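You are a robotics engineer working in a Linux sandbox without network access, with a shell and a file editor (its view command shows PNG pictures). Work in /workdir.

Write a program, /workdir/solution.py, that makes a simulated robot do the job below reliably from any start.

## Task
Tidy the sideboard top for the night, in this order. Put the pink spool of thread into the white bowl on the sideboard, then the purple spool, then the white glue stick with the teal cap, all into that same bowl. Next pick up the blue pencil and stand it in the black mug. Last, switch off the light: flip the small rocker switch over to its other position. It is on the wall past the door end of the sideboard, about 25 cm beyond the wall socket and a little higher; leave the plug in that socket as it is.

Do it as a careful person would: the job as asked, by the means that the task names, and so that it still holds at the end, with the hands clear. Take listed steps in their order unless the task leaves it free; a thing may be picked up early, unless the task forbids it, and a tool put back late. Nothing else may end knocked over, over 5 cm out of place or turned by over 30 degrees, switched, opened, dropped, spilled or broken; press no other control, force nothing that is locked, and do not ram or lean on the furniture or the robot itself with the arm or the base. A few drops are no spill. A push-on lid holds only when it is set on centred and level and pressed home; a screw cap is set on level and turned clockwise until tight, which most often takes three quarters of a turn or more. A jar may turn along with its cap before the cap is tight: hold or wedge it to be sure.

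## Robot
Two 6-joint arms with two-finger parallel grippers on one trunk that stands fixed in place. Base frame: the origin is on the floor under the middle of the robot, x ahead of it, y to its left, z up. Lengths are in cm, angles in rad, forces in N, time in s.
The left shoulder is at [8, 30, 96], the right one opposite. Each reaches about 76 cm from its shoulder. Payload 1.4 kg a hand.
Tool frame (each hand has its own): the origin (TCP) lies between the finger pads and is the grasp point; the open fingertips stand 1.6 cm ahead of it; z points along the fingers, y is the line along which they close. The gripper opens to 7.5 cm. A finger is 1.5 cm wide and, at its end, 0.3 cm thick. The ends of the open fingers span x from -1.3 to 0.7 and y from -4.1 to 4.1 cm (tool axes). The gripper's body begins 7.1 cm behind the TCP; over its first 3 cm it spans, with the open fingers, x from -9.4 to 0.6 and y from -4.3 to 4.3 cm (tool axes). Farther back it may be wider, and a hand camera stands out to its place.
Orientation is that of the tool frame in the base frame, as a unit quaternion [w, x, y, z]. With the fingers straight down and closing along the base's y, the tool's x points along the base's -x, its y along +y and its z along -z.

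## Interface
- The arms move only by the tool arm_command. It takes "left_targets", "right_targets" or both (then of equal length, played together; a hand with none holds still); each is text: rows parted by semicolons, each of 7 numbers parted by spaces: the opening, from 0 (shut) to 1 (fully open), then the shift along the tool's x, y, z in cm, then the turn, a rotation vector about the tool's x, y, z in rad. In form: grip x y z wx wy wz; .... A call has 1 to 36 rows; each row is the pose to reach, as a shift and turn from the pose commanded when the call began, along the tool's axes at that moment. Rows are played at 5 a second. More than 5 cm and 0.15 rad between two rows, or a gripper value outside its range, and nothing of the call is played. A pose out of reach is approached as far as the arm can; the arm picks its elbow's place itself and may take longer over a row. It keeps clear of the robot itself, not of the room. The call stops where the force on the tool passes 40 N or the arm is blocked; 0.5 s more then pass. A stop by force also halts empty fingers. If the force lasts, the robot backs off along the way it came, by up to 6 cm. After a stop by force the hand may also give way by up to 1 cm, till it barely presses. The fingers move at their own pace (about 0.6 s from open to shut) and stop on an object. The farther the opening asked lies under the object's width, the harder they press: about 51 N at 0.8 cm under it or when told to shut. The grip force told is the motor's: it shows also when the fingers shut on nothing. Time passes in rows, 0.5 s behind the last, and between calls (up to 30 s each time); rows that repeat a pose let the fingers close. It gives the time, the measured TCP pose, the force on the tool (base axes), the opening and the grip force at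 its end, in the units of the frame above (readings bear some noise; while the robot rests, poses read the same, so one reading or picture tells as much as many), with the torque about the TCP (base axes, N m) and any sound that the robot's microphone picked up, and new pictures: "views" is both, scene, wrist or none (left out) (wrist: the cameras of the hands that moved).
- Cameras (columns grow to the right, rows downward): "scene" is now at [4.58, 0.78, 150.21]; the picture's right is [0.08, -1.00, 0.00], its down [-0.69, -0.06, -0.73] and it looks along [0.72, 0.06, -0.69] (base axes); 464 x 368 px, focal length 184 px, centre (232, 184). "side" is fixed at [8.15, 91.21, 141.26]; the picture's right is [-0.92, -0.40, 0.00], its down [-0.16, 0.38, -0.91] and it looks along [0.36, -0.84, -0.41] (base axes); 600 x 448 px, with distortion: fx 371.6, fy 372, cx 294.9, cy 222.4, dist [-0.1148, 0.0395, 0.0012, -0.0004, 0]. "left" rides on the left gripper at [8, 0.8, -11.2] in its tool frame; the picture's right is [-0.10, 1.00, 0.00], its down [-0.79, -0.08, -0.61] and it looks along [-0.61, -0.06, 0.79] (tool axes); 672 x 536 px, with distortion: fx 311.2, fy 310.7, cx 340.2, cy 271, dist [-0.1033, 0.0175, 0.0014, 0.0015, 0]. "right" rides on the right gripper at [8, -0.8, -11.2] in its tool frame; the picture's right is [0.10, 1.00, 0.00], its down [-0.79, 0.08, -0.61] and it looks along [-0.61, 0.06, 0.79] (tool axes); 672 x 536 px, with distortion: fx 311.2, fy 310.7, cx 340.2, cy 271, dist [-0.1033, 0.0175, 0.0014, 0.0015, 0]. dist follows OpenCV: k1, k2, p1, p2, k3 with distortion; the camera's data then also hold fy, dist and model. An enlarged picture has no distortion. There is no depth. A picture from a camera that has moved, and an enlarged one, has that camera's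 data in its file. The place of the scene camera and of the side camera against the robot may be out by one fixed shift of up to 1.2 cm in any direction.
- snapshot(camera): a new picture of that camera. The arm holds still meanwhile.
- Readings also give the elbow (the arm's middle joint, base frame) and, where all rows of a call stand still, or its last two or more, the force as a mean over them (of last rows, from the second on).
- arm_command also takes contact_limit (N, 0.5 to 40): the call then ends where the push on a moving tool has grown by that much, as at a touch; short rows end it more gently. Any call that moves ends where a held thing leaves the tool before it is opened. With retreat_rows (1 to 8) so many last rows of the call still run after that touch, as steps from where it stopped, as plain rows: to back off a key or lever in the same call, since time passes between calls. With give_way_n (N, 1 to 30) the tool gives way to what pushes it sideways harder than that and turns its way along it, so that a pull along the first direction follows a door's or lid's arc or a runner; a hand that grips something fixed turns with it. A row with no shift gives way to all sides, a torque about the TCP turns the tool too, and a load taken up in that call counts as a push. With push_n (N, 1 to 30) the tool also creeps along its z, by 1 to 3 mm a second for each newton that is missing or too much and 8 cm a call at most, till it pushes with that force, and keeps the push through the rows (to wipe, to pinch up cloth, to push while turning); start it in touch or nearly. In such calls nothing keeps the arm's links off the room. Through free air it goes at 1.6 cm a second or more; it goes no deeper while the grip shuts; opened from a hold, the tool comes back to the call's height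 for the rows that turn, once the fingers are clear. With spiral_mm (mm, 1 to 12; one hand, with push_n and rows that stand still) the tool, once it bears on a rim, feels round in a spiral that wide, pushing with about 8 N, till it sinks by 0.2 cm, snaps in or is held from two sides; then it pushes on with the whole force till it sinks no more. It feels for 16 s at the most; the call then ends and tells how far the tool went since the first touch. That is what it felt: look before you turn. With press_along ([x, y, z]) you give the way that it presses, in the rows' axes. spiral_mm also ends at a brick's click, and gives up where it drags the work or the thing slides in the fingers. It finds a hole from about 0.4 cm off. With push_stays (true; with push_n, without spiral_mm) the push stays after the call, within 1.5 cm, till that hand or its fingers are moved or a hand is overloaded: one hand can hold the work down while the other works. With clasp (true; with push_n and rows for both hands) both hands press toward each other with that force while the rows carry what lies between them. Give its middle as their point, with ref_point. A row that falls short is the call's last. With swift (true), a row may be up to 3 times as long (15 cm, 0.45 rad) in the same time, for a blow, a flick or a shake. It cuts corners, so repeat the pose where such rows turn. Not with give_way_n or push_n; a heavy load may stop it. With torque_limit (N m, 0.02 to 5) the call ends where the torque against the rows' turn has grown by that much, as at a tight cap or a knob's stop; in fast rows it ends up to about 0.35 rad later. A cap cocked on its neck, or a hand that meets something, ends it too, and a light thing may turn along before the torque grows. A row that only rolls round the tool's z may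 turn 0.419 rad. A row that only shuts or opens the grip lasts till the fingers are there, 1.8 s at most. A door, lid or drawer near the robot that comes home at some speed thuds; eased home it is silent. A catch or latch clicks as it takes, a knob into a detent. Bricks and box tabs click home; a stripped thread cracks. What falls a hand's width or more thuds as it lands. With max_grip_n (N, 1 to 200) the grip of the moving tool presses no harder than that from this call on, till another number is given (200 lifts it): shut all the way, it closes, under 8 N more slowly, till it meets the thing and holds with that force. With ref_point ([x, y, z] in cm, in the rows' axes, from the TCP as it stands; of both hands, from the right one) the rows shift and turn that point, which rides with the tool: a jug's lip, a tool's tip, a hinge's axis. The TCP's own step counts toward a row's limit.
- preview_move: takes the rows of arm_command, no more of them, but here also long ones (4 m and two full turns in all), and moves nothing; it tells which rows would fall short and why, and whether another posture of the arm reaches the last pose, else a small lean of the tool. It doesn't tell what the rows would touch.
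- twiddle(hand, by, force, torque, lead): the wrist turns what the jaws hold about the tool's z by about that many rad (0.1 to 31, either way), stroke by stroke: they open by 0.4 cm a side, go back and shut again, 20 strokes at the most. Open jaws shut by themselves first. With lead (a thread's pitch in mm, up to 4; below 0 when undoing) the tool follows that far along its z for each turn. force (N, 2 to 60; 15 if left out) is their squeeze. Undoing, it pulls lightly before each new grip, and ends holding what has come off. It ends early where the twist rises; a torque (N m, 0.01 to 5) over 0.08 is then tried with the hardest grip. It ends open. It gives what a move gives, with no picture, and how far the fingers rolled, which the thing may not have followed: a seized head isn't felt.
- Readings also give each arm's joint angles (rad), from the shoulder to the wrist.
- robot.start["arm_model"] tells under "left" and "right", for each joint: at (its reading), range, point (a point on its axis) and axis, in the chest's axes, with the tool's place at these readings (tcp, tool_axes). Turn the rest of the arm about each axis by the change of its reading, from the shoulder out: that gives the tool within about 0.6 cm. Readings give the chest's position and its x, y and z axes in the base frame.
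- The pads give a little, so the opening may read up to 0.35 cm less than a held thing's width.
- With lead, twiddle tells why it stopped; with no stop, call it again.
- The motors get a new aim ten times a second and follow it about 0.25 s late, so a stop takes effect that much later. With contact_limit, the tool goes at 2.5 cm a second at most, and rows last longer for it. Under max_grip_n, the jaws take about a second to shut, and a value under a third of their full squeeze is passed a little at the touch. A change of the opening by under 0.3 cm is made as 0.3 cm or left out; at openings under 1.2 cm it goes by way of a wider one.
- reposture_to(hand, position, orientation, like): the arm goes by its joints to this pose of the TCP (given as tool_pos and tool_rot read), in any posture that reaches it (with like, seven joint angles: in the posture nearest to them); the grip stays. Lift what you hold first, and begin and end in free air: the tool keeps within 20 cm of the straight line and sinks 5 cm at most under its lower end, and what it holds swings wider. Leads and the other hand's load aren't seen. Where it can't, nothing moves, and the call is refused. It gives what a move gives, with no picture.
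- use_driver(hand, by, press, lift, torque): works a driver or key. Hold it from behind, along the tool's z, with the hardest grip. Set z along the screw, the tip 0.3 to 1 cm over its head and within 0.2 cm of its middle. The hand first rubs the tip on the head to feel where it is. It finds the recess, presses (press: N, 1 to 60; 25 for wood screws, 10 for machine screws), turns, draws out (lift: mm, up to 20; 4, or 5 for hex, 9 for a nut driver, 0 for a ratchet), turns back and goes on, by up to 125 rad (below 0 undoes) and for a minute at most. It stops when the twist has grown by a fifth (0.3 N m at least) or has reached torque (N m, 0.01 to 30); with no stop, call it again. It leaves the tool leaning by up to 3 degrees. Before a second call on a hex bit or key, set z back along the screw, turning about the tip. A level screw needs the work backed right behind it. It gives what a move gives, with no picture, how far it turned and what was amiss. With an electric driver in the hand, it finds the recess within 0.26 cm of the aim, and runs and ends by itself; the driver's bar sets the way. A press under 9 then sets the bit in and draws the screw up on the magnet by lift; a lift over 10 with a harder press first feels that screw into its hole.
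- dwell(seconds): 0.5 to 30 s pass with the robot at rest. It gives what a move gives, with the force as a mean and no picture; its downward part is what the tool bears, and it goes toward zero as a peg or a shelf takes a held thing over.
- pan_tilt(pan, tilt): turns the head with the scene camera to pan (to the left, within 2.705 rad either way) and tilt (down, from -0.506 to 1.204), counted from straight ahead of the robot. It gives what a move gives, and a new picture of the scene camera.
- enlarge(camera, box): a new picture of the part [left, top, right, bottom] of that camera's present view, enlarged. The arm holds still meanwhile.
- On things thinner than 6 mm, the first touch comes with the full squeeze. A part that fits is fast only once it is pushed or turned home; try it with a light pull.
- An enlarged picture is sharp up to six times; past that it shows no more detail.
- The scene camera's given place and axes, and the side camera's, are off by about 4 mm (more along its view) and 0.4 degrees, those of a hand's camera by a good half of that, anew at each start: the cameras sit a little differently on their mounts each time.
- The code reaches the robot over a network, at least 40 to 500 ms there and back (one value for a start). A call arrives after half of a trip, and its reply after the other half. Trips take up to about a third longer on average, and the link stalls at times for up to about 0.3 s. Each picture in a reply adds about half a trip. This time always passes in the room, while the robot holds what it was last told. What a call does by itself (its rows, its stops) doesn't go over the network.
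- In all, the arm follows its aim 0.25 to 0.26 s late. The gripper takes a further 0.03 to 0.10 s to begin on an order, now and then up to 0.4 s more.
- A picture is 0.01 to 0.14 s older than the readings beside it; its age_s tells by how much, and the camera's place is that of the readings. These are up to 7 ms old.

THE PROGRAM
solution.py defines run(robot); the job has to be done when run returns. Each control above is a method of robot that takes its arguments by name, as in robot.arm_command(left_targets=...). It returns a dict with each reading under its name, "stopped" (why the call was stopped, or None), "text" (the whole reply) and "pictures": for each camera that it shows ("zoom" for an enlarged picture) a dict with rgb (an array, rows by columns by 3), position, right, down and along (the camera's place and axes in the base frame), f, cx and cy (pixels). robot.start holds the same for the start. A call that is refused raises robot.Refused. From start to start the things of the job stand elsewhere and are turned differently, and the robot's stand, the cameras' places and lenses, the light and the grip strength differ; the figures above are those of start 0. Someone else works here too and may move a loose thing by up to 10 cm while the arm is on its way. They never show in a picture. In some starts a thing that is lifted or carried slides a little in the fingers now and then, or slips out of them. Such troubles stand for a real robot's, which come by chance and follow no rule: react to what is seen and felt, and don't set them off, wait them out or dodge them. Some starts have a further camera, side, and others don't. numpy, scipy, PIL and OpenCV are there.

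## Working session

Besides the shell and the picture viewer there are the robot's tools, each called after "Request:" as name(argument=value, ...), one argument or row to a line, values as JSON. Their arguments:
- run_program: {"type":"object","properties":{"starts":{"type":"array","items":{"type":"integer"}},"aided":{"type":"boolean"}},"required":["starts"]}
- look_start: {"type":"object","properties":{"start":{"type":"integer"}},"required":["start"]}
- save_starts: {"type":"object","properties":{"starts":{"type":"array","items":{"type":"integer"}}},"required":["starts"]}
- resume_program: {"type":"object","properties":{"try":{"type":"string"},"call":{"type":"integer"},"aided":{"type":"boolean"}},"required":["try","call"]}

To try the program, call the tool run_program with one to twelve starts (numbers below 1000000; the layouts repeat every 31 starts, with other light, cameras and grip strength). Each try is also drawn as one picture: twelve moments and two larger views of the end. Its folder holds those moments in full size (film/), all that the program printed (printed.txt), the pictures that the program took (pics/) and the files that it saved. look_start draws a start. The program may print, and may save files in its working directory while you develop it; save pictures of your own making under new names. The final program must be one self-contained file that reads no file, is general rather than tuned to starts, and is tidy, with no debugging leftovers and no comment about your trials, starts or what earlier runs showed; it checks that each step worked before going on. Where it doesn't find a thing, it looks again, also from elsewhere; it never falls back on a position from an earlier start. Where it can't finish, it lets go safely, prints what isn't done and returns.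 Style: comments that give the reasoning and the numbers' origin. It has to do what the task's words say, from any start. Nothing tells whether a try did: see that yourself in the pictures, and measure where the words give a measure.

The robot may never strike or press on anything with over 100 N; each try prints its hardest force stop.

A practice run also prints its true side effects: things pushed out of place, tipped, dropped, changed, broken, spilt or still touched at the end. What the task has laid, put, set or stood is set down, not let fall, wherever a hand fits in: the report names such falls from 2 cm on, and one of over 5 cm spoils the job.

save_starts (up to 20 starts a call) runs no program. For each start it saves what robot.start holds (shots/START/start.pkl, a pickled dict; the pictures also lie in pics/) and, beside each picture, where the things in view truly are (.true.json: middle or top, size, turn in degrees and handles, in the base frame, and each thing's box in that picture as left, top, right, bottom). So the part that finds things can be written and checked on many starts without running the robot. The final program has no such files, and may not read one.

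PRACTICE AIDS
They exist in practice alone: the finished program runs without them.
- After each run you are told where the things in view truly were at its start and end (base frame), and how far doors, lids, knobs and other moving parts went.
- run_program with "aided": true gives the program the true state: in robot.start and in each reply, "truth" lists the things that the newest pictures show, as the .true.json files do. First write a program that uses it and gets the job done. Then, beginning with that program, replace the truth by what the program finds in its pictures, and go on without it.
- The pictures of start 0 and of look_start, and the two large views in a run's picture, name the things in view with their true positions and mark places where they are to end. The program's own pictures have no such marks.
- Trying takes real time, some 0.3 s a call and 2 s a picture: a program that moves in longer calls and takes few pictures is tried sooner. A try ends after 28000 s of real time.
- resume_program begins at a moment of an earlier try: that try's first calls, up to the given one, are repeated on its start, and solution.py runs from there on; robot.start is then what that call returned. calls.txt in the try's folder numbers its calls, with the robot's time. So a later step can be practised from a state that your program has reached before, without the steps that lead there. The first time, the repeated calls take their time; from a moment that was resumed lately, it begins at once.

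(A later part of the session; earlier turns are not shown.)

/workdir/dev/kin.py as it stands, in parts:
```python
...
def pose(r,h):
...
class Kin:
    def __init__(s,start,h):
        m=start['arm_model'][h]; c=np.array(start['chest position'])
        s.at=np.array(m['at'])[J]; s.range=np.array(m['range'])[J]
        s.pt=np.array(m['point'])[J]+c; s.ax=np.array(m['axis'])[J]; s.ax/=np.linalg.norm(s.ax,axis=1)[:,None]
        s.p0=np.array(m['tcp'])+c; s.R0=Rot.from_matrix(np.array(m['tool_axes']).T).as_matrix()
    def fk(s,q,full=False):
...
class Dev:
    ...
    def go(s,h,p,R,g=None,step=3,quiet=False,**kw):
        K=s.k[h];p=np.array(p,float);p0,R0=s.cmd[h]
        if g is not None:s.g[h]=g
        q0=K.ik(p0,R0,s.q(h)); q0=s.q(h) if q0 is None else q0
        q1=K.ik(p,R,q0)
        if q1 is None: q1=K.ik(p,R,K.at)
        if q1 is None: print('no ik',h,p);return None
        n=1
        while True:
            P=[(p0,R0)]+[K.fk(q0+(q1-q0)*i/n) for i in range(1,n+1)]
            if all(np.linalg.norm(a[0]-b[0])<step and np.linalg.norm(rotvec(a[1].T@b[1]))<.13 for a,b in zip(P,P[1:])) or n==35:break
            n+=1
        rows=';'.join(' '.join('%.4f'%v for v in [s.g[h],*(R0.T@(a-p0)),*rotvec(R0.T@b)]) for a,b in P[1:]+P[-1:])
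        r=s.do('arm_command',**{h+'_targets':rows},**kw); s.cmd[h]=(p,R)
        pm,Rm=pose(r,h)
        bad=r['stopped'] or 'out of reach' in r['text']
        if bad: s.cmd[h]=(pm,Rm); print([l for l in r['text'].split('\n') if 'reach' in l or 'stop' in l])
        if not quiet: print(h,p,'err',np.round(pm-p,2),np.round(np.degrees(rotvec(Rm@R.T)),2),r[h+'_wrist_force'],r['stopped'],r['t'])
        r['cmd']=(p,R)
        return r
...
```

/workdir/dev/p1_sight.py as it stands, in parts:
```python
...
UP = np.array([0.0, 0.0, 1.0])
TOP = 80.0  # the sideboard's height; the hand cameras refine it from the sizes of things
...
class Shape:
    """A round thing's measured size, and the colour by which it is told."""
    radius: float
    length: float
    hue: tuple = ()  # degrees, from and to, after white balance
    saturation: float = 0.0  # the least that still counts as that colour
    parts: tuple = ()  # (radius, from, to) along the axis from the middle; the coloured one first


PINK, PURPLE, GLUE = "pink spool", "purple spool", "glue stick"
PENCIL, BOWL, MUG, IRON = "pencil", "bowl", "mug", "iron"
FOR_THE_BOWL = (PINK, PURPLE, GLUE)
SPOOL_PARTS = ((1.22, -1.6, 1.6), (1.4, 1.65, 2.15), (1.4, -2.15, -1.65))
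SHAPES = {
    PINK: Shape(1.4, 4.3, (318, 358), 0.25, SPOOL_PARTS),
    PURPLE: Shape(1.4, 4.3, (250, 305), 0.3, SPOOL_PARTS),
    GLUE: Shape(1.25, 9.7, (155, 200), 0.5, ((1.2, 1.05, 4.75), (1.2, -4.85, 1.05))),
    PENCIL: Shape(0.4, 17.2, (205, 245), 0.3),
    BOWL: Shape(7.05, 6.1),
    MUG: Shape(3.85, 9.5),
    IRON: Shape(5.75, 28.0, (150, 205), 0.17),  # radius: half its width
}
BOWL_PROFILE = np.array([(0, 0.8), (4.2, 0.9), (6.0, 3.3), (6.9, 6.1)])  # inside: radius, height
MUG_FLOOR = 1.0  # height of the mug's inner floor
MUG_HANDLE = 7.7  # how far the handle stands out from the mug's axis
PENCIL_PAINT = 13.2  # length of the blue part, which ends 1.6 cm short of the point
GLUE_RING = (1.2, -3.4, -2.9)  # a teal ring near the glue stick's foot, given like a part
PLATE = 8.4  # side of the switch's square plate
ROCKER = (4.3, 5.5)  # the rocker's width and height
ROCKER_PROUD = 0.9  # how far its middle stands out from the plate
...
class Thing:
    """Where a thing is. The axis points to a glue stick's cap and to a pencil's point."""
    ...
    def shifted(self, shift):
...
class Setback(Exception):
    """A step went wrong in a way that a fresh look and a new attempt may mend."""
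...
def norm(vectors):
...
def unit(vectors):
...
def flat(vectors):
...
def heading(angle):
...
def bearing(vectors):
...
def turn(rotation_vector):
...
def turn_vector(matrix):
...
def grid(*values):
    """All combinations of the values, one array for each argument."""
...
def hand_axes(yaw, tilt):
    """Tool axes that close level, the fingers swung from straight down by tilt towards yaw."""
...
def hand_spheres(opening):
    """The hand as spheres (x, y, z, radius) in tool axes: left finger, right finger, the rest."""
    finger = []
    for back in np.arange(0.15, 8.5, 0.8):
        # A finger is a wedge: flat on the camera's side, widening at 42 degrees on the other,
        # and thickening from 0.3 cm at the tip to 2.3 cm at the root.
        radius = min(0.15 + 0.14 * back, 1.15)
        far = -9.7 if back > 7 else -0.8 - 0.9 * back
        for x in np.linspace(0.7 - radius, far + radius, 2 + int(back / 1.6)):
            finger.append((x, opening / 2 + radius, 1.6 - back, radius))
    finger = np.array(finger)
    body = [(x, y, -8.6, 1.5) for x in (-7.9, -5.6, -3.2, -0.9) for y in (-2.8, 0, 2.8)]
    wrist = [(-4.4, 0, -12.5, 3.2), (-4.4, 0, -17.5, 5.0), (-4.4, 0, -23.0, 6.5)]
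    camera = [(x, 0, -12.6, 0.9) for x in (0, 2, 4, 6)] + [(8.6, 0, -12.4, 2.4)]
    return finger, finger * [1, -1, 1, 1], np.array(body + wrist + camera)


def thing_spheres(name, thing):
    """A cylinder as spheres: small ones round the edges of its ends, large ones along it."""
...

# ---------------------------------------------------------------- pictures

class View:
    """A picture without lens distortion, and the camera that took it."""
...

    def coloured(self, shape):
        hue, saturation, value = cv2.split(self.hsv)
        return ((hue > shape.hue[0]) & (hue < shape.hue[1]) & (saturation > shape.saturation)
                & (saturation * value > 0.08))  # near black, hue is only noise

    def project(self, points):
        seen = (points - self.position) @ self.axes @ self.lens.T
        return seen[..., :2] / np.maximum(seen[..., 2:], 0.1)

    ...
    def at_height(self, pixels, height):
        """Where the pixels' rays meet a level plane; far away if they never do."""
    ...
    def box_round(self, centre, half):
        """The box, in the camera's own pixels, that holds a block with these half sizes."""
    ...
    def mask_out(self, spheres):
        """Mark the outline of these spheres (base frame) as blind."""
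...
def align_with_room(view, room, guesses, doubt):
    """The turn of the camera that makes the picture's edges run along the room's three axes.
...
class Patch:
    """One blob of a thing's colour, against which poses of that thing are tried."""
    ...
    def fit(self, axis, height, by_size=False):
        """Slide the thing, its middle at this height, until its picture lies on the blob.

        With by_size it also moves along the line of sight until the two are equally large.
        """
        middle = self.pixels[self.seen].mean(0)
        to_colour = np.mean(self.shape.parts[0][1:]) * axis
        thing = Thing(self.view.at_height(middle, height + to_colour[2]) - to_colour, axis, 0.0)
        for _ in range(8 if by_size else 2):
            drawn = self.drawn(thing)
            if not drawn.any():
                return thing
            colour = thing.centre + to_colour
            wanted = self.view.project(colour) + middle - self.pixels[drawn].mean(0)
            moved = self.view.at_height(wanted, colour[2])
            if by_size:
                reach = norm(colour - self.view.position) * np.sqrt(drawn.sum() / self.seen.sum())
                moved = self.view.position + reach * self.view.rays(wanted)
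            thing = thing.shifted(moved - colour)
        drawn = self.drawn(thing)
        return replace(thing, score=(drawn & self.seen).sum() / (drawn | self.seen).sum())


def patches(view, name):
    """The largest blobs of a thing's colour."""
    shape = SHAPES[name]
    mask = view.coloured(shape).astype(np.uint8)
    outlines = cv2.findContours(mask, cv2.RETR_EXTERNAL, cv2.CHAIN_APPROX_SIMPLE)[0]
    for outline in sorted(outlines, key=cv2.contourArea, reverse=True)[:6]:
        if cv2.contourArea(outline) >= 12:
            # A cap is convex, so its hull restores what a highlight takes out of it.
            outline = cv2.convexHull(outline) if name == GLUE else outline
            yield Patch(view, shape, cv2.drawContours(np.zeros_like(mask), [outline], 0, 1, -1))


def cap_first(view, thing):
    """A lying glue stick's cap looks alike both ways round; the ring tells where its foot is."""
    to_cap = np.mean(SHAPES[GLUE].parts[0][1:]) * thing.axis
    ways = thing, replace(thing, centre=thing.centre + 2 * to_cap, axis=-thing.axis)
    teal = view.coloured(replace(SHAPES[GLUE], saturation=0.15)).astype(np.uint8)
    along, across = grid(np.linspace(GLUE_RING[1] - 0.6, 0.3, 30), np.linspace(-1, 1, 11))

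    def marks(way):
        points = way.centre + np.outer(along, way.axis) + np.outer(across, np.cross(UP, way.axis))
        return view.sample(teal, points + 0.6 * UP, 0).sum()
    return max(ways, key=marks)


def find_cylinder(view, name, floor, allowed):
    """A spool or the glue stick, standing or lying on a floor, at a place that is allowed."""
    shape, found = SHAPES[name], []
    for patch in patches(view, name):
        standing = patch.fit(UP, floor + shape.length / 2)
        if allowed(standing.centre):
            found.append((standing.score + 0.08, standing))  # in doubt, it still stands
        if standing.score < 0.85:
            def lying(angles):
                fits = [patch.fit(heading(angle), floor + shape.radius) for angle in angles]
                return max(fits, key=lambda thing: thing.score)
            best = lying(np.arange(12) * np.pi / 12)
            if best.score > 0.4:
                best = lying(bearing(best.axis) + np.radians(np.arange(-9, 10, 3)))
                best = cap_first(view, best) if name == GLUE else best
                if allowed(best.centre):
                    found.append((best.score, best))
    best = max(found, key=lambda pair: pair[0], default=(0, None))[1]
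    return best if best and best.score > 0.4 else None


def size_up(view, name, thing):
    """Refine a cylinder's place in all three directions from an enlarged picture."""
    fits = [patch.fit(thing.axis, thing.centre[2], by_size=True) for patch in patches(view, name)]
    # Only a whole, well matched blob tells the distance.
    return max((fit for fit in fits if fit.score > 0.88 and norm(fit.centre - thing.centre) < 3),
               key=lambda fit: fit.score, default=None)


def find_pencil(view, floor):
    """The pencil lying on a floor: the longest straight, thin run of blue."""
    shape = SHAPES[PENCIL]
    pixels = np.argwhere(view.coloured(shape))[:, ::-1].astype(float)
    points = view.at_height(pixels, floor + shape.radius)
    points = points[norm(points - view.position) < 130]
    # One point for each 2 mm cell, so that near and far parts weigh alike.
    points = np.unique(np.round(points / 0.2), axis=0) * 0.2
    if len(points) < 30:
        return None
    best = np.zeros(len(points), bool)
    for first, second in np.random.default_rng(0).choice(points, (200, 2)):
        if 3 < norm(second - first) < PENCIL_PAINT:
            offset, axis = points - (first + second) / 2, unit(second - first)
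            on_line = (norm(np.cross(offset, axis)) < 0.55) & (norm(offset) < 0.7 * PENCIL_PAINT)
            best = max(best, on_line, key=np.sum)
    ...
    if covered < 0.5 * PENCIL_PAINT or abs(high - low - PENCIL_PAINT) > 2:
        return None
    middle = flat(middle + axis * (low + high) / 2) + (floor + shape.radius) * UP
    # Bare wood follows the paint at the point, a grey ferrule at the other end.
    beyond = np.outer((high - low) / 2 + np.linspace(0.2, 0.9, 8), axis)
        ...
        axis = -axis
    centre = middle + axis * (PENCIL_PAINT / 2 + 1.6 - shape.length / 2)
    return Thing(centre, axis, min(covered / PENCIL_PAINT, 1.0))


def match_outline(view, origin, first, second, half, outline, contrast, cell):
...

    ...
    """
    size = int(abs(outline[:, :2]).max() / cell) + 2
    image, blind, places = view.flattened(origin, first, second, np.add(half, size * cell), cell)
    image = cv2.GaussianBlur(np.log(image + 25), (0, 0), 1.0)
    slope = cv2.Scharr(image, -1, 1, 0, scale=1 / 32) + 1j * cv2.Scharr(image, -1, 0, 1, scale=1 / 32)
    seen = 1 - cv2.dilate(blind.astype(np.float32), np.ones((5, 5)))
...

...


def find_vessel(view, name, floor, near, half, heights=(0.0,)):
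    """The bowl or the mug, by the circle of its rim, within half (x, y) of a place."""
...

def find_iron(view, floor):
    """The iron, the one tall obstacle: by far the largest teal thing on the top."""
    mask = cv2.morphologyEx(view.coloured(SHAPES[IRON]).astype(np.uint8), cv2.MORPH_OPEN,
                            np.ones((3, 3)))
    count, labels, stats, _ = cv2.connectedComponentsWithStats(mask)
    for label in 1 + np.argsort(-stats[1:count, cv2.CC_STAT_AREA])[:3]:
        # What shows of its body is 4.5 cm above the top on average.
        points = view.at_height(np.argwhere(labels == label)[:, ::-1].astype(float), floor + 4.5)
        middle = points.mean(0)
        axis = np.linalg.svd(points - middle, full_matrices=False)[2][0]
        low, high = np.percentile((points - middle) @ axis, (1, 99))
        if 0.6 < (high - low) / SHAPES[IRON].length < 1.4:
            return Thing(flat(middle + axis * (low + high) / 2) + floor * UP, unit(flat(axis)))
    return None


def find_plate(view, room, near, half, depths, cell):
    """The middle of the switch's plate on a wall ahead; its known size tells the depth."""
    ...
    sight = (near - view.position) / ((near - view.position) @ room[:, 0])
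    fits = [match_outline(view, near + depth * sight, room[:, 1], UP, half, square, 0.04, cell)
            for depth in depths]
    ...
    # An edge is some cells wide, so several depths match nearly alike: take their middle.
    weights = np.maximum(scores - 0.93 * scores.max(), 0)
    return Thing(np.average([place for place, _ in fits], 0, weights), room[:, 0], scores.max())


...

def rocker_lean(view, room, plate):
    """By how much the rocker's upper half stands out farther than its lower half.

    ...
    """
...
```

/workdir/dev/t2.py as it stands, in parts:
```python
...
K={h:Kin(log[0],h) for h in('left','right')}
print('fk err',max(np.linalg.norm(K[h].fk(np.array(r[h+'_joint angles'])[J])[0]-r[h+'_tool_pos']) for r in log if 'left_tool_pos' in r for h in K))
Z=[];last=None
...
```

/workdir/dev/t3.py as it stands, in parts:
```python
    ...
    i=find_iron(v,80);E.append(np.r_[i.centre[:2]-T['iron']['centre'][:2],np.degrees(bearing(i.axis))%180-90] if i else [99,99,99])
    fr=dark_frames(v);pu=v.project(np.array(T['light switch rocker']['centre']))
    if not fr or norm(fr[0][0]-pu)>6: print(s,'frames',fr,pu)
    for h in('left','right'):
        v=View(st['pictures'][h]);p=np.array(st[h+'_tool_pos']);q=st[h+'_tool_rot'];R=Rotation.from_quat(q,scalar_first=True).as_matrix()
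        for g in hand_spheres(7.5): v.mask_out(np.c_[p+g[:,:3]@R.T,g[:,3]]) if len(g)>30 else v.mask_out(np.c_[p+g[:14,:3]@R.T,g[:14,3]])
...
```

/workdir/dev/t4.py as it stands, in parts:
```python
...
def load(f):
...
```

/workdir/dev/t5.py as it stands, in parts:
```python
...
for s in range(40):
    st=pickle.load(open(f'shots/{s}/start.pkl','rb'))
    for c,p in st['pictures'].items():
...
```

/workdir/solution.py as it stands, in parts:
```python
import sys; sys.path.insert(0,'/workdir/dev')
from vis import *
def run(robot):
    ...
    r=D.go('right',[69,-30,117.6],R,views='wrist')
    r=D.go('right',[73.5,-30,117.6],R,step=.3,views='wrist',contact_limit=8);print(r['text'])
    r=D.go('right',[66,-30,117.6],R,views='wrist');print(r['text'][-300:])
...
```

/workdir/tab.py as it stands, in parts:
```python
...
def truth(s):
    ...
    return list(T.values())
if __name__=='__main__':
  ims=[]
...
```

```bash
cd /workdir; python3 - <<'E'
import re
s=open('dev/p1_sight.py').read()
def sub(a,b,cnt=1):
    global s
    assert a in s,a
    s=s.replace(a,b,cnt)
def cut(a,b,new):
    global s
    i=s.index(a);j=s.index(b,i);s=s[:i]+new+s[j:]
sub("    saturation: float = 0.0  # the least that still counts as that colour\n","    saturations: tuple = ()  # the least that counts as that colour; each of them is tried\n")
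cut("SHAPES = {","BOWL_PROFILE",'''SHAPES = {
    PINK: Shape(1.4, 4.3, (315, 353), (0.22,), SPOOL_PARTS),
    PURPLE: Shape(1.4, 4.3, (246, 300), (0.25,), SPOOL_PARTS),
    # The iron has the cap's hue, but a saturation under 0.38 where the cap has 0.45 and more.
    GLUE: Shape(1.25, 9.7, (160, 205), (0.3, 0.37, 0.43), ((1.2, 1.05, 4.75), (1.2, -4.85, 1.05))),
    PENCIL: Shape(0.4, 17.2, (208, 240), (0.22,)),
    BOWL: Shape(7.05, 6.1),
    MUG: Shape(3.85, 9.5),
}
IRON_BODY, IRON_HANDLE = 8.5, 15.7  # heights; the handle lies 3.5 cm within the body's outline
''')
sub('PENCIL, BOWL, MUG, IRON = "pencil", "bowl", "mug", "iron"','PENCIL, BOWL, MUG = "pencil", "bowl", "mug"')
sub("GLUE_RING = (1.2, -3.4, -2.9)  # a teal ring near the glue stick's foot, given like a part\n","")
cut("    def coloured(self","    def project(",'''    def coloured(self, shape, saturation):
        """Pixels of a thing's colour, out to where half of that colour is left."""
        hue, share, value = cv2.split(self.hsv)
        chroma = share * value * ((hue > shape.hue[0]) & (hue < shape.hue[1]))
        core = chroma * ((share > saturation) & (chroma > 0.08))  # near black, hue is only noise
        # Blur mixes chroma in proportion, so half of the chroma nearby marks the true edge.
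        near = cv2.dilate(core, np.ones((3, 3))) > 0
        return near & (chroma > 0.5 * cv2.dilate(core, np.ones((5, 5))))

''')
sub("radius = min(0.15 + 0.14 * back, 1.15)","radius = min(0.15 + 0.16 * back, 1.3)")
sub("0.3 cm at the tip to 2.3 cm","0.3 cm at the tip to 2.6 cm")
sub("for x in (-7.9, -5.6, -3.2, -0.9) for y in (-2.8, 0, 2.8)]","for x in (-7.9, -5.6, -3.2, -0.9) for y in (-2.8, 0, 2.8)]\n    body += [(0.0, y, -7.2, 0.9) for y in (-3.4, -1.7, 0, 1.7, 3.4)]")
cut("def patches(view","def cap_first",'''def patches(view, name):
    """The largest blobs of a thing's colour."""
    shape = SHAPES[name]
    for saturation in shape.saturations:
        mask = view.coloured(shape, saturation).astype(np.uint8)
        outlines = cv2.findContours(mask, cv2.RETR_EXTERNAL, cv2.CHAIN_APPROX_SIMPLE)[0]
        for outline in sorted(outlines, key=cv2.contourArea, reverse=True)[:6]:
            if cv2.contourArea(outline) >= 12:
                # A cap is convex, so its hull restores what a highlight takes out of it.
                outline = cv2.convexHull(outline) if name == GLUE else outline
                yield Patch(view, shape, cv2.drawContours(np.zeros_like(mask), [outline], 0, 1, -1))


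''')
sub("the ring tells where its foot is","teal print marks its body")
sub("view.coloured(replace(SHAPES[GLUE], saturation=0.15))","view.coloured(SHAPES[GLUE], 0.12)")
sub("np.linspace(GLUE_RING[1] - 0.6, 0.3, 30)","np.linspace(-4, 0.3, 30)")
cut("def find_cylinder(","def size_up",'''def find_cylinder(view, name, floor, allowed):
    """A spool or the glue stick, standing or lying on a floor, at a place that is allowed."""
    shape, found = SHAPES[name], []
    for patch in patches(view, name):
        def lying(angles):
            fits = [patch.fit(heading(angle), floor + shape.radius) for angle in angles]
            return max(fits, key=lambda thing: thing.score)

        standing = patch.fit(UP, floor + shape.length / 2)
        if not allowed(standing.centre):
            continue
        found.append((standing.score + 0.08, standing))  # in doubt, it still stands
        if 0.2 < standing.score < 0.85:
            best = lying(np.arange(12) * np.pi / 12)
            if best.score > 0.4:
                best = lying(bearing(best.axis) + np.radians(np.arange(-9, 10, 3)))
                found.append((best.score, cap_first(view, best) if name == GLUE else best))
    best = max(found, key=lambda pair: pair[0], default=(0, None))[1]
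    return best if best and best.score > 0.45 else None


def find_within(view, name, vessel_name, vessel):
    """Where a thing's colour shows through a vessel's mouth, as points at the rim's height."""
    shape, mouth = SHAPES[name], SHAPES[vessel_name]
    mask = view.coloured(shape, np.median(shape.saturations))
    pixels = np.argwhere(mask)[:, ::-1].astype(float)
    points = view.at_height(pixels, vessel.centre[2] + mouth.length / 2)
    inside = norm(flat(points - vessel.centre)) < mouth.radius - 0.4
    area = inside.sum() * (norm(vessel.centre - view.position) / view.lens[0, 0]) ** 2
    return pixels[inside].mean(0) if area > 0.6 else None  # square cm; glints are smaller


''')
sub('''    """Where a thing's colour shows through a vessel's mouth, as points at the rim's height."""''','''    """The pixel at which a thing's colour shows through a vessel's mouth, if it does."""''')
sub('''def find_pencil(view, floor):
    """The pencil lying on a floor: the longest straight, thin run of blue."""''','''def find_pencil(view, floor, by_size=False):
    """The pencil lying on a floor: the longest straight, thin run of blue.

    With by_size the length of that run, and not the floor's height, tells how far away it is.
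    """''')
sub("np.argwhere(view.coloured(shape))","np.argwhere(view.coloured(shape, *shape.saturations))")
sub('''    points = points[norm(points - view.position) < 130]
    # One point for each 2 mm cell, so that near and far parts weigh alike.
    points = np.unique(np.round(points / 0.2), axis=0) * 0.2''','''    points = points[norm(points - view.position) < 130]
    # One point for each 1 mm cell, so that near and far parts weigh alike.
    points = np.unique(np.round(points, 1), axis=0)''')
sub('''    centre = middle + axis * (PENCIL_PAINT / 2 + 1.6 - shape.length / 2)
''','''    if by_size:
        middle = view.position + (middle - view.position) * PENCIL_PAINT / (high - low)
    centre = middle + axis * (PENCIL_PAINT / 2 + 1.6 - shape.length / 2)
''')
sub('''    image = cv2.GaussianBlur(np.log(image + 25), (0, 0), 1.0)
''','''    image = np.log(image + 25)
    image = cv2.GaussianBlur(image, (0, 0), 1.0) - cv2.GaussianBlur(image, (0, 0), 4.0)  # no shadows
''')
cut("def find_iron(","def find_plate",'''def find_iron(view, floor):
    """The outline of the iron, the one tall obstacle and by far the largest teal thing.

    Its colour begins 1.6 cm above the top. Laid on that level, its picture gives the near side
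    truly, and the far side too far away, which does no harm.
    """
    mask = view.coloured(SHAPES[GLUE], 0.17).astype(np.uint8)
    mask = cv2.morphologyEx(mask, cv2.MORPH_OPEN, np.ones((3, 3)))
    outlines = cv2.findContours(mask, cv2.RETR_EXTERNAL, cv2.CHAIN_APPROX_SIMPLE)[0]
    for outline in sorted(outlines, key=cv2.contourArea, reverse=True)[:1]:
        points = view.at_height(cv2.convexHull(outline)[:, 0].astype(float), floor + 1.6)
        if 15 < norm(np.ptp(points, axis=0)) < 50:
            return points
    return None


''')
cut("    weights = np.maximum(scores - 0.93","def rocker_lean",'''    places = np.array([place for place, _ in fits])
    same = norm(np.cross(places - places[scores.argmax()], unit(sight))) < 2
    weights = np.maximum(scores - 0.93 * scores.max(), 0) * same
    return Thing(np.average(places, 0, weights), room[:, 0], scores.max())


''')
sub("def find_plate(view, room, near, half, depths, cell):","def find_plate(view, room, near, half, depths, contrast, cell):")
sub("square, 0.04, cell)","square, contrast, cell)")
open('dev/p1_sight.py','w').write(s)
E
cat > dev/p2_job.py <<'E'


# ---------------------------------------------------------------- the arms

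FULLY_OPEN = 7.5
JOINTS = [0, 1, 3, 4, 5, 6]  # the readings list a seventh, fixed joint


class Arm:
    """One arm with its hand and camera. All its poses are true ones, with the twist applied."""

    def __init__(self, robot, side):
        self.robot, self.side, self.reading = robot, side, robot.start
        model, chest = robot.start["arm_model"][side], np.array(robot.start["chest position"])
        self.rest = np.array(model["at"])[JOINTS]
        self.limits = np.array(model["range"])[JOINTS].T
        self.pivots = np.array(model["point"])[JOINTS] + chest
        self.spins = unit(np.array(model["axis"])[JOINTS])
        self.rest_tcp = np.array(model["tcp"]) + chest
        self.rest_axes = Rotation.from_matrix(np.array(model["tool_axes"]).T).as_matrix()
        self.twist = np.eye(3)  # from the tool's axes as read to its true axes
        self.opening = FULLY_OPEN  # as last asked
        self.held = None  # (name, Thing in tool axes)
        self.parked = False

    def read(self, key):
        return np.array(self.reading[f"{self.side}_{key}"], float)

    @property
    def position(self):
        return self.read("tool_pos")

    @property
    def axes(self):
        w, x, y, z = self.read("tool_rot")
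        return Rotation.from_quat([x, y, z, w]).as_matrix() @ self.twist

    @property
    def joints(self):
        return self.read("joint angles")[JOINTS]

    def facing(self, point):
        """The yaw in which the arm reaches out to a point."""
        return bearing(point - self.pivots[0])

    def forward(self, joints):
        """The tool's positions and axes for rows of joint angles, and the Jacobians."""
        axes, shift, pivots, spins = np.eye(3)[None], np.zeros(3), [], []
        for angles, pivot, spin in zip((joints - self.rest).T, self.pivots, self.spins):
            moved = axes @ pivot + shift
            axes = axes @ turn(np.outer(angles, spin))
            shift = moved - axes @ pivot
            pivots.append(moved + np.zeros_like(shift))
            spins.append(axes @ spin)
        positions, spins = axes @ self.rest_tcp + shift, np.array(spins)
        jacobians = np.concatenate([np.cross(spins, positions - np.array(pivots)), 20 * spins], -1)
        return positions, axes @ self.rest_axes @ self.twist, jacobians.transpose(1, 0, 2)

    def solve(self, positions, axes):
        """Joint angles for rows of poses, and their distance from the limits (-1: not reached)."""
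        joints = np.tile(self.rest, (len(positions), 1))
        joints[:, 0] += self.spins[0, 2] * (self.facing(positions) - self.facing(self.rest_tcp))
        for _ in range(25):
            reached, turned, slopes = self.forward(joints)
            # A turn weighs like a shift at 20 cm, about the hand's length.
            miss = np.hstack([positions - reached, 20 * turn_vector(axes @ turned.swapaxes(1, 2))])
            step = np.linalg.solve(slopes @ slopes.swapaxes(1, 2) + np.eye(6),
                                   slopes @ miss[..., None])[..., 0]
            joints = np.clip(joints + step / np.maximum(2 * abs(step).max(1, keepdims=True), 1),
                             *self.limits)
        slack = np.minimum(joints - self.limits[0], self.limits[1] - joints)
        slack[:, 2] /= 2  # a nearly straight elbow is weak and hard to steer
        return joints, np.where(norm(miss) < 0.1, slack.min(1), -1.0)

    def command(self, rows, **options):
        text = ";".join(" ".join(f"{value:.4f}" for value in (self.opening / FULLY_OPEN, *row))
                        for row in rows)
        self.reading = self.robot.arm_command(**{f"{self.side}_targets": text}, **options)
        self.parked = False

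    def follow(self, positions, axes, pace, touch=None):
        """Go along a finely sampled path from the present pose, at pace cm a row at most.

        Rows count from the measured pose. The sag and lag of the joints are then taken out
        afresh by each move. With touch (N) the move may end at a contact; returns whether it did.
        """
        turns = norm(turn_vector(axes[1:] @ axes[:-1].swapaxes(1, 2)))
        steps = np.maximum(norm(np.diff(positions, axis=0)) / pace, turns / min(0.04 * pace, 0.11))
        progress = np.concatenate([[0], np.cumsum(steps)])
        # The first and last rows are short, so that a held thing isn't jerked.
        ramp = np.arange(1, int(progress[-1]) + 4)
        strides = np.minimum(np.minimum(ramp, ramp[::-1]) / 3, 1)
        strides = strides if strides.sum() >= progress[-1] else np.append(strides, strides[-1] * 3)
        marks = np.searchsorted(progress, np.cumsum(strides) / strides.sum() * progress[-1])
        marks = np.append(np.minimum(marks[:-1], len(positions) - 1), len(positions) - 1)
        origin, frame = self.position, self.axes @ self.twist.T
        options = {"contact_limit": touch} if touch else {}
        for chunk in np.array_split(marks, -(-len(marks) // 28)):  # under half a turn a call
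            wanted = axes[chunk] @ self.twist.T
            self.command(np.hstack([(positions[chunk] - origin) @ frame,
                                    turn_vector(frame.T @ wanted)]), **options)
            origin, frame = positions[chunk[-1]], wanted[-1]
            self.check_hold()
            if self.reading["stopped"] and touch:
                return True
            if self.reading["stopped"]:
                raise Setback(f"the {self.side} arm was stopped: {self.reading['stopped']}")
            if "out of reach" in self.reading["text"]:
                raise Setback(f"the {self.side} arm fell short")
        return False

    def go(self, position, axes=None, pace=1.5, touch=None):
        """Move in a straight line."""
        share = np.linspace(0, 1, 300)[:, None]
        swing = np.zeros(3) if axes is None else turn_vector(axes @ self.axes.T)
        return self.follow(self.position + share * (position - self.position),
                           turn(share * swing) @ self.axes, pace, touch)

    def settle(self, position, axes, tolerance=0.15):
        """Take out what the joints' friction leaves of a move; it has a dead band of some mm."""
        for _ in range(5):
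            if norm(position - self.position) < tolerance:
                break
            self.go(position, axes)

    def set_opening(self, opening):
        self.opening = opening
        self.command(np.zeros((4, 6)))

    def holds(self, name):
        """Whether the fingers rest on something as thick as this; pads give by up to 0.35 cm."""
        width = 2 * SHAPES[name].radius
        return 0.5 * width < self.read("opening") < 1.15 * width + 0.3

    def check_hold(self):
        if self.held and (self.read("opening") < SHAPES[self.held[0]].radius):
            name, self.held = self.held[0], None
            raise Setback(f"the {name} slipped out of the fingers")

    def outline(self):
        """What rides with the tool, as groups of spheres in tool axes."""
        groups = list(hand_spheres(max(self.opening, self.read("opening"))))
        return groups + [thing_spheres(*self.held)] if self.held else groups

    def look(self, room, doubt=0.03):
        """Take a picture, and learn from it how the hand is truly turned, up to 2 doubts off."""
        picture = self.robot.snapshot(camera=self.side)["pictures"][self.side]
        steps = np.radians(np.arange(-round(np.degrees(2 * doubt)), round(np.degrees(2 * doubt)) + 1))
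        correction = align_with_room(self.own_view(picture), room,
                                     np.column_stack(grid(steps, steps, steps)), doubt)
        self.twist = self.twist @ self.axes.T @ correction @ self.axes
        return self.own_view(picture)

    def look_closer(self, view, centre, half):
        reply = self.robot.enlarge(camera=self.side, box=view.box_round(centre, half))
        return self.own_view(reply["pictures"]["zoom"])

    def own_view(self, picture):
        """The picture with its camera turned about the TCP to where it truly is."""
        view, position, axes = View(picture), self.position, self.axes
        correction = axes @ self.twist @ axes.T
        view.position = position + correction @ (view.position - position)
        view.axes = correction @ view.axes
        left, right, rest = hand_spheres(self.read("opening"))
        for spheres in (left, right, rest[rest[:, 2] > -10], *self.outline()[3:]):
            view.mask_out(np.column_stack([position + spheres[:, :3] @ axes.T, spheres[:, 3]]))
        return view


@dataclass(frozen=True)
class Plan:
    """A pose at which a hand takes or leaves a thing, and the pose from which it comes in."""
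    cost: float
    arm: Arm
    position: np.ndarray
    axes: np.ndarray
    entry: np.ndarray


# ---------------------------------------------------------------- what is where

class World:
    """The things' places, as the hands measure them, and the room that they leave."""

    def __init__(self):
        self.things = {}
        self.iron = None  # points of its outline
        self.wall = None  # a Thing whose axis points into the wall
        self.room = np.eye(3)  # the room's axes
        self.floor = TOP
        self.bias = np.zeros(3)  # from the head camera's measure to the hands'

    def shift(self, shift):
        self.things = {name: thing.shifted(shift) for name, thing in self.things.items()}
        self.iron = None if self.iron is None else self.iron + shift
        self.floor += shift[2]
        self.bias = self.bias + shift

    def merge(self, seen):
        """Take over what a hand's camera saw, and move the rest by the common difference."""
        differences = [flat(thing.centre - self.things[name].centre)
                       for name, thing in seen.items() if name in self.things]
        small = [difference for difference in differences if norm(difference) < 2.5]
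        if small:  # a larger one is a thing that was moved
            self.shift(np.median(small, 0))
        self.things.update(seen)

    def inside(self, name, vessel):
        return (name in self.things and vessel in self.things and SHAPES[vessel].radius
                > norm(flat(self.things[name].centre - self.things[vessel].centre)))

    def from_iron(self, points):
        """How far points lie outside the iron's outline."""
        if self.iron is None:
            return np.full(points.shape[:-1], 99.0)
        sides = heading(np.arange(16) * np.pi / 8).T
        return (points @ sides - (self.iron @ sides).max(0)).max(-1)

    def from_bowl(self, points):
        """The distance to the bowl's shell, which is 0.3 cm thick."""
        offset = points - self.things[BOWL].centre
        at = np.stack([norm(flat(offset)), offset[..., 2] + SHAPES[BOWL].length / 2], -1)
        gaps = []
        for start, end in zip(BOWL_PROFILE, BOWL_PROFILE[1:]):
            share = np.clip((at - start) @ (end - start) / norm(end - start) ** 2, 0, 1)
            gaps.append(norm(at - start - share[..., None] * (end - start)))
        return np.min(gaps, 0) - 0.1

    def clearance(self, positions, axes, spheres, ignore=()):
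        """For each pose, the least gap between spheres that ride with the tool and anything else."""
        points = positions[:, None] + spheres[:, :3] @ axes.swapaxes(1, 2)
        height = points[..., 2] - self.floor

        def beyond(side, end):
            return np.hypot(side.clip(0), end.clip(0)) + np.maximum(side, end).clip(None, 0)

        iron = self.from_iron(points)
        # Fingertips, and what they hold, have to come near the top.
        gaps = [height + 2.0 * (spheres[:, 2] > -4), beyond(iron, height - IRON_BODY),
                beyond(iron + 3.5, height - IRON_HANDLE)]
        if self.wall and "wall" not in ignore:
            gaps.append((self.wall.centre - points) @ self.wall.axis - 1)
        for name, thing in self.things.items():
            if name in ignore:
                continue
            if name == BOWL:
                gaps.append(self.from_bowl(points))
                continue
            along = (points - thing.centre) @ thing.axis
            away = norm(points - thing.centre - along[..., None] * thing.axis)
            gap = beyond(away - SHAPES[name].radius, abs(along) - SHAPES[name].length / 2)
            # Brushing what lies in the bowl does little harm, and the mug's handle is on one
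            # side only, so these count as farther off.
            gaps.append(gap + 0.7 * self.inside(name, BOWL))
            if name == MUG:
                gaps.append(beyond(away - MUG_HANDLE, height - SHAPES[MUG].length + 1) + 1)
        return (np.min(gaps, 0) - spheres[:, 3]).min(1)

    def search(self, view, name, near=None, within=99.0):
        """Look for one thing in one picture, anywhere or within a distance of a place."""
        if name in (BOWL, MUG):
            if near is None:
                return find_vessel(view, name, self.floor, WORK_MIDDLE, WORK_HALF[:2])
            return find_vessel(view, name, self.floor, near, (within, within))
        home = MUG if name == PENCIL else BOWL
        pixel = find_within(view, name, home, self.things[home]) if home in self.things else None

        def allowed(place):  # the iron's dial and buttons are as teal as the glue stick's cap
            return (self.from_iron(place) > 0 and (abs(place - WORK_MIDDLE) < WORK_HALF + 8).all()
                    and (near is None or norm(flat(place - near)) < within))

        if pixel is None and name == PENCIL:
            return find_pencil(view, self.floor)
        if pixel is None:
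            return find_cylinder(view, name, self.floor, allowed)
        vessel = self.things[home].centre
        if name == PENCIL:
            return Thing(flat(vessel) + (self.floor + MUG_FLOOR + SHAPES[name].length / 2) * UP, UP)
        # What shows of a thing in the bowl is its near side, at about the bowl's mid-height.
        place = view.at_height(pixel, vessel[2]) + unit(flat(vessel - view.position))
        return Thing(vessel + (place - vessel) * min(1, 3.5 / norm(place - vessel)), UP)


WORK_MIDDLE = np.array([48.0, 15.0, TOP])  # the part of the top that the arms can reach
WORK_HALF = np.array([24.0, 40.0, 6.0])


# ---------------------------------------------------------------- choosing poses

HOVER = 7.0  # from this far above a grasp the camera sees the thing clear of the fingers
GRIP_HEIGHT = {PINK: 2.9, PURPLE: 2.9, GLUE: 5.5}  # when standing: just above the middle
PENCIL_GRIP = 3.6  # from its middle; the 12.2 cm below keep the fingers above the mug's rim
APPROACH_PLAY, RELEASE_PLAY = 2.4, 1.0  # by how much the fingers open wider than the thing


def cheapest(arm, positions, axes, entries, costs):
    """The cheapest of the poses that the arm can take, with a price on joints near a limit."""
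    order = np.argsort(costs)[:np.isfinite(costs).sum()]
    best = None
    for batch in np.array_split(order, max(len(order) // 150, 1)):
        if not len(batch) or (best and best.cost < costs[batch[0]]):
            break
        slack = np.minimum(arm.solve(positions[batch], axes[batch])[1],
                           arm.solve(entries[batch], axes[batch])[1])
        total = costs[batch] + np.where(slack > 0.05, 20 * (0.28 - slack).clip(0) ** 2, np.inf)
        index = batch[total.argmin()]
        if total.min() < (best.cost if best else np.inf):
            best = Plan(total.min(), arm, positions[index], axes[index], entries[index])
    return best


def crowding(world, positions, axes, entries, spheres, wanted, ignore):
    """A price on coming nearer to things than wanted, on the way in; infinite for a collision."""
    gap = np.min([world.clearance(positions + share * (entries - positions), axes, spheres, ignore)
                  for share in (0, 0.25, 0.6, 1)], 0)
    return np.where(gap > 0.1, 2 * (wanted - gap).clip(0) ** 2, np.inf)


def plan_bowl(world, arm, name, held):
    """Where in the bowl, and how, to set down what the hand holds (given in tool axes)."""
    bowl = world.things[BOWL].centre
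    spots = np.vstack([np.zeros(3), 1.4 * heading(np.arange(6) * np.pi / 3),
                       2.5 * heading(np.arange(12) * np.pi / 6)])
    swing, tilt, spot = grid(np.radians(np.arange(-80, 81, 20)), np.radians(np.arange(0, 61, 10)),
                             range(len(spots)))
    axes, spot = hand_axes(arm.facing(bowl) + swing, tilt), spots[spot]
    body = thing_spheres(name, held)
    positions = flat(bowl + spot - axes @ held.centre)
    # Lower the thing until an edge is 0.2 cm above the bowl's inside.
    edges = positions[:, None] + body[body[:, 3] == 0, :3] @ axes.swapaxes(1, 2)
    bottom = world.floor + np.interp(norm(flat(edges - bowl)), *BOWL_PROFILE.T)
    positions[:, 2] = (bottom - edges[..., 2]).max(1) + 0.2
    lowest = edges[..., 2].min(1) + positions[:, 2] - world.floor
    entries = positions + np.outer(SHAPES[BOWL].length + 2.5 - lowest, UP)
    hand = np.vstack(hand_spheres(2 * SHAPES[name].radius + RELEASE_PLAY))
    costs = (crowding(world, positions, axes, entries, hand, 1.5, [name])
             + crowding(world, positions, axes, entries, body, 1.3, [name, BOWL])
             + 1.5 * (lowest - 1.1).clip(0) + 0.3 * swing ** 2)
    lean = np.arccos(abs(axes @ held.axis)[:, 2].clip(0, 1))
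    if name == GLUE:
        # Standing, it could topple later. So it is leant against the wall, cap upwards.
        top = positions + axes @ held.centre + SHAPES[GLUE].length / 2 * (axes @ held.axis)
        costs += 5 * (np.radians(45) - lean).clip(0) ** 2
        costs += 0.15 * (world.from_bowl(top) - SHAPES[GLUE].radius - 0.8).clip(0) ** 2
    else:
        # Spools go to the far side, on their end or on their side, and leave room for the stick.
        costs += 0.25 * (2.5 - spot[:, 0]) + np.minimum(lean, np.pi / 2 - lean) ** 2
    return cheapest(arm, positions, axes, entries, costs)


def plan_mug(world, arm, name, held):
    """How to stand the held pencil in the mug. It leans towards the hand, as it will at rest."""
    mug = world.things[MUG].centre
    down = held.axis * np.sign(held.axis @ held.centre)  # the longer end goes in
    foot = held.centre + SHAPES[name].length / 2 * down
    swing, lean = grid(np.radians(np.arange(-90, 91, 15)), np.radians([5, 10, 15, 20]))
    yaw = arm.facing(mug) + swing
    axes = hand_axes(yaw, np.arctan2(down[2], down[0]) * -1 + np.pi / 2 - lean)
    # The foot enters at the mug's middle. At the end the pencil crosses the axis half-way up.
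    depth = SHAPES[MUG].length - MUG_FLOOR
    positions = (flat(mug) + heading(yaw) * (depth / 2 * np.tan(lean))[:, None]
                 + (world.floor + MUG_FLOOR + 0.3) * UP - axes @ foot)
    entries = flat(mug) + (world.floor + SHAPES[MUG].length + 2.5) * UP - axes @ foot
    hand = np.vstack(hand_spheres(3.0))
    costs = (crowding(world, positions, axes, entries, hand, 2.2, [name])
             + 0.4 * swing ** 2 + 10 * (lean - np.radians(16)) ** 2)
    return cheapest(arm, positions, axes, entries, costs)


def plan_leaving(world, arm, name, held):
    return (plan_mug if name == PENCIL else plan_bowl)(world, arm, name, held)


def in_tool_axes(thing, position, axes):
    """A thing as the hand will hold it: closing, the fingers centre and straighten it."""
    return Thing((thing.centre - position) @ axes * [1, 0, 1], unit(thing.axis @ axes * [1, 0, 1]))


def grasp_poses(world, name, yaw, tilt):
    """The tool's poses for taking a thing with these yaws, at one tilt."""
    thing, axes = world.things[name], hand_axes(yaw, tilt)
    # The fingers reach farther to the side away from the camera, so aim 0.3 cm short.
    positions = flat(thing.centre - 0.3 * heading(yaw))
    tips = 1.6 * np.cos(tilt) + 0.75 * abs(np.sin(tilt))  # their lowest corner, below the TCP
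    if thing.upright:
        height = GRIP_HEIGHT[name]
    elif name == PENCIL:
        positions, height = flat(thing.centre + PENCIL_GRIP * heading(yaw)), tips
    else:
        height = tips + 0.3
    return positions + (world.floor + height) * UP, axes


def plan_grasp(world, arms, name):
    """The hand and pose for taking a thing that are best for taking and for leaving it."""
    thing, plans = world.things[name], []
    yaw = np.radians(np.arange(-180, 180, 10))
    tilts = (0, 10, 20, 30, 40, 50)
    if not thing.upright:
        yaw = bearing(thing.axis) + np.array([0, np.pi])
        # Leaning back over the pencil, the hand needs to swing up less far at the mug.
        tilts = (-30, -20, -10, 0, 10) if name == PENCIL else (-20, -10, 0, 10, 20, 30, 40, 50)
    hand = np.vstack(hand_spheres(2 * SHAPES[name].radius + APPROACH_PLAY))
    for arm, tilt in product(arms, np.radians(tilts)):
        positions, axes = grasp_poses(world, name, yaw, tilt)
        entries = positions + HOVER * UP
        swing = np.angle(np.exp(1j * (yaw - arm.facing(thing.centre))))
        costs = 2 * crowding(world, positions, axes, entries, hand, 2.0, [name]) + 0.15 * swing ** 2
        costs += 0.3 * tilt if name == PENCIL else 0.6 * (tilt - 0.3) ** 2
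        if not arm.parked:  # a hand that is already there keeps its pose unless it has cause
            costs -= 1.0 * (norm(turn_vector(axes @ arm.axes.T)) < 0.08) + 0.5
        plans.append(cheapest(arm, positions, axes, entries, costs))
    best = None
    for plan in sorted(filter(None, plans), key=lambda plan: plan.cost):
        if best and best.cost < plan.cost:
            break
        leaving = plan_leaving(world, plan.arm, name, in_tool_axes(thing, plan.position, plan.axes))
        if leaving and (best is None or plan.cost + leaving.cost < best.cost):
            best = replace(plan, cost=plan.cost + leaving.cost)
    return best


def plan_route(world, arm, position, axes, ignore=()):
    """Joint angles on the way to a pose: the flattest arc over the things that keeps clear."""
    goal, slack = arm.solve(position[None], axes[None])
    if slack[0] < 0:
        raise Setback(f"the {arm.side} arm can't reach {np.round(position)}")
    share = np.linspace(0, 1, 400)[:, None]
    spheres, best = np.vstack(arm.outline()), (-np.inf, None)
    for lift, lead in product((0, 0.06, 0.12, 0.2, 0.3, 0.45), (0, 0.2)):
        # Swinging the shoulder back lifts the hand in any posture; lead lifts it before it leaves.
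        onward = np.clip((share - lead) / (1 - 2 * lead), 0, 1)
        joints = arm.joints + onward * (goal - arm.joints)
        joints[:, 1] -= lift * np.minimum(np.sin(np.pi * share[:, 0]) * (1 + 3.5 * lead), 1)
        positions, turned, _ = arm.forward(joints)
        gaps = world.clearance(positions[::7], turned[::7], spheres, ignore)
        # Near its ends the way can't be freer than they are.
        wanted = np.minimum(2.2, np.minimum(gaps[0] + 8 * share[::7, 0],
                                            gaps[-1] + 8 * (1 - share[::7, 0])) - 0.3)
        best = max(best, ((gaps - wanted).min(), (positions, turned)), key=lambda pair: pair[0])
        if best[0] >= 0:
            break
    if best[0] < -1.8:
        raise Setback(f"no free way for the {arm.side} arm to {np.round(position)}")
    return best[1]


# ---------------------------------------------------------------- the job

# Where a hand waits (place, yaw, tilt), out of the head camera's view of the top and the switch.
PARKING = {"left": ((25, 55, 105), 0.7, 0.45), "right": ((36, -40, 101), -0.3, 0.45)}
# Places from which a hand's camera looks over the top for a thing that the head doesn't see.
LOOKOUTS = (("right", (38, -4, 100), 0.7, 0.35), ("left", (42, 18, 101), -0.3, 0.3),
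            ("left", (42, 38, 101), 0.2, 0.3), ("right", (48, -12, 101), 0.4, 0.5))
ATTEMPTS = 5


class Job:
    def __init__(self, robot):
        self.robot, self.world = robot, World()
        self.arms = {side: Arm(robot, side) for side in ("left", "right")}
        self.taken_at = None  # the Plan by which the held thing was picked up

    # ---- moving and looking

    def travel(self, arm, position, axes, ignore=()):
        for other in self.arms.values():
            if other is not arm:
                self.park(other)
        ignore = [*ignore, arm.held[0]] if arm.held else ignore
        arm.follow(*plan_route(self.world, arm, position, axes, ignore), 2.0 if arm.held else 3.2)

    def park(self, arm):
        if not arm.parked:
            place, yaw, tilt = PARKING[arm.side]
            arm.follow(*plan_route(self.world, arm, np.array(place, float), hand_axes(yaw, tilt)), 3.2)
            arm.parked = True

    def prepare(self):
        """Learn the room's axes and the hands' twists, and clear the view."""
        world = self.world
        yaws = np.outer(np.radians(np.arange(-40, 41)), UP)
        turned = align_with_room(View(self.robot.start["pictures"]["scene"]), np.eye(3), yaws, 1.0)
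        world.room = turn(-turn_vector(turned)[2] * UP)
        for arm in self.arms.values():
            # Straight up first: the hand starts low, and maybe beside the mug.
            arm.go(arm.position + (98.5 - arm.position[2]) * UP)
            arm.look(world.room, doubt=0.1)
            self.park(arm)
        world.wall = self.find_switch()[0]

    def head_view(self, pan, tilt):
        view = View(self.robot.pan_tilt(pan=pan, tilt=tilt)["pictures"]["scene"])
        view.position += self.world.bias
        return view

    def head_closer(self, view, centre, half):
        reply = self.robot.enlarge(camera="scene", box=view.box_round(centre, half))
        closer = View(reply["pictures"]["zoom"])
        closer.position = view.position
        return closer

    def survey(self, needed):
        """Find everything anew with the head; look with the hands for needed things it misses."""
        world = self.world
        for arm in self.arms.values():
            self.park(arm)
        whole = self.head_view(0.2, 0.95)
        # Two halves that overlap by a pencil's length; enlarged, a spool is some 25 px wide.
        views = [self.head_closer(whole, WORK_MIDDLE + [0, side * 16, 3], (22, 24, 3))
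                 for side in (-1, 1)]
        world.iron, world.things = find_iron(whole, world.floor), {}
        for name in (BOWL, MUG, *FOR_THE_BOWL, PENCIL):
            found = [thing for view in views if (thing := world.search(view, name))]
            if found:
                world.things[name] = max(found, key=lambda thing: thing.score)
        for side, place, yaw, tilt in LOOKOUTS:
            if all(name in world.things for name in needed):
                break
            arm = self.arms[side]
            arm.opening = FULLY_OPEN
            self.travel(arm, np.array(place, float), hand_axes(yaw, tilt))
            view = arm.look(world.room)
            for name in needed:
                if name not in world.things and (thing := world.search(view, name)):
                    world.things[name] = thing
        return [name for name in needed if name not in world.things]

    def inspect(self, arm, name):
        """Measure a thing, the top's height and the thing's neighbours from above a grasp."""
        world, shape = self.world, SHAPES[name]
        view = arm.look(world.room)
        thing = world.search(view, name, world.things[name].centre, 15)
        if thing is None:
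            raise Setback(f"the {name} is no longer where it was")
        if name == PENCIL:
            sized = find_pencil(view, world.floor, by_size=True)
        else:
            colour = thing.centre + np.mean(shape.parts[0][1:]) * thing.axis
            sized = size_up(arm.look_closer(view, colour, 2.6), name, thing)
        if sized and abs(sized.centre[2] - thing.centre[2]) < 1.2:  # the readings' worst error
            world.shift((sized.centre[2] - thing.centre[2]) * UP)
            thing = sized
        seen = {name: thing}
        for other, known in world.things.items():
            if other not in (name, PENCIL) and not (other != BOWL and world.inside(other, BOWL)):
                found = world.search(view, other, known.centre, 2.5)
                if found and found.score > 0.7 and norm(found.centre - view.position) < 35:
                    seen[other] = found
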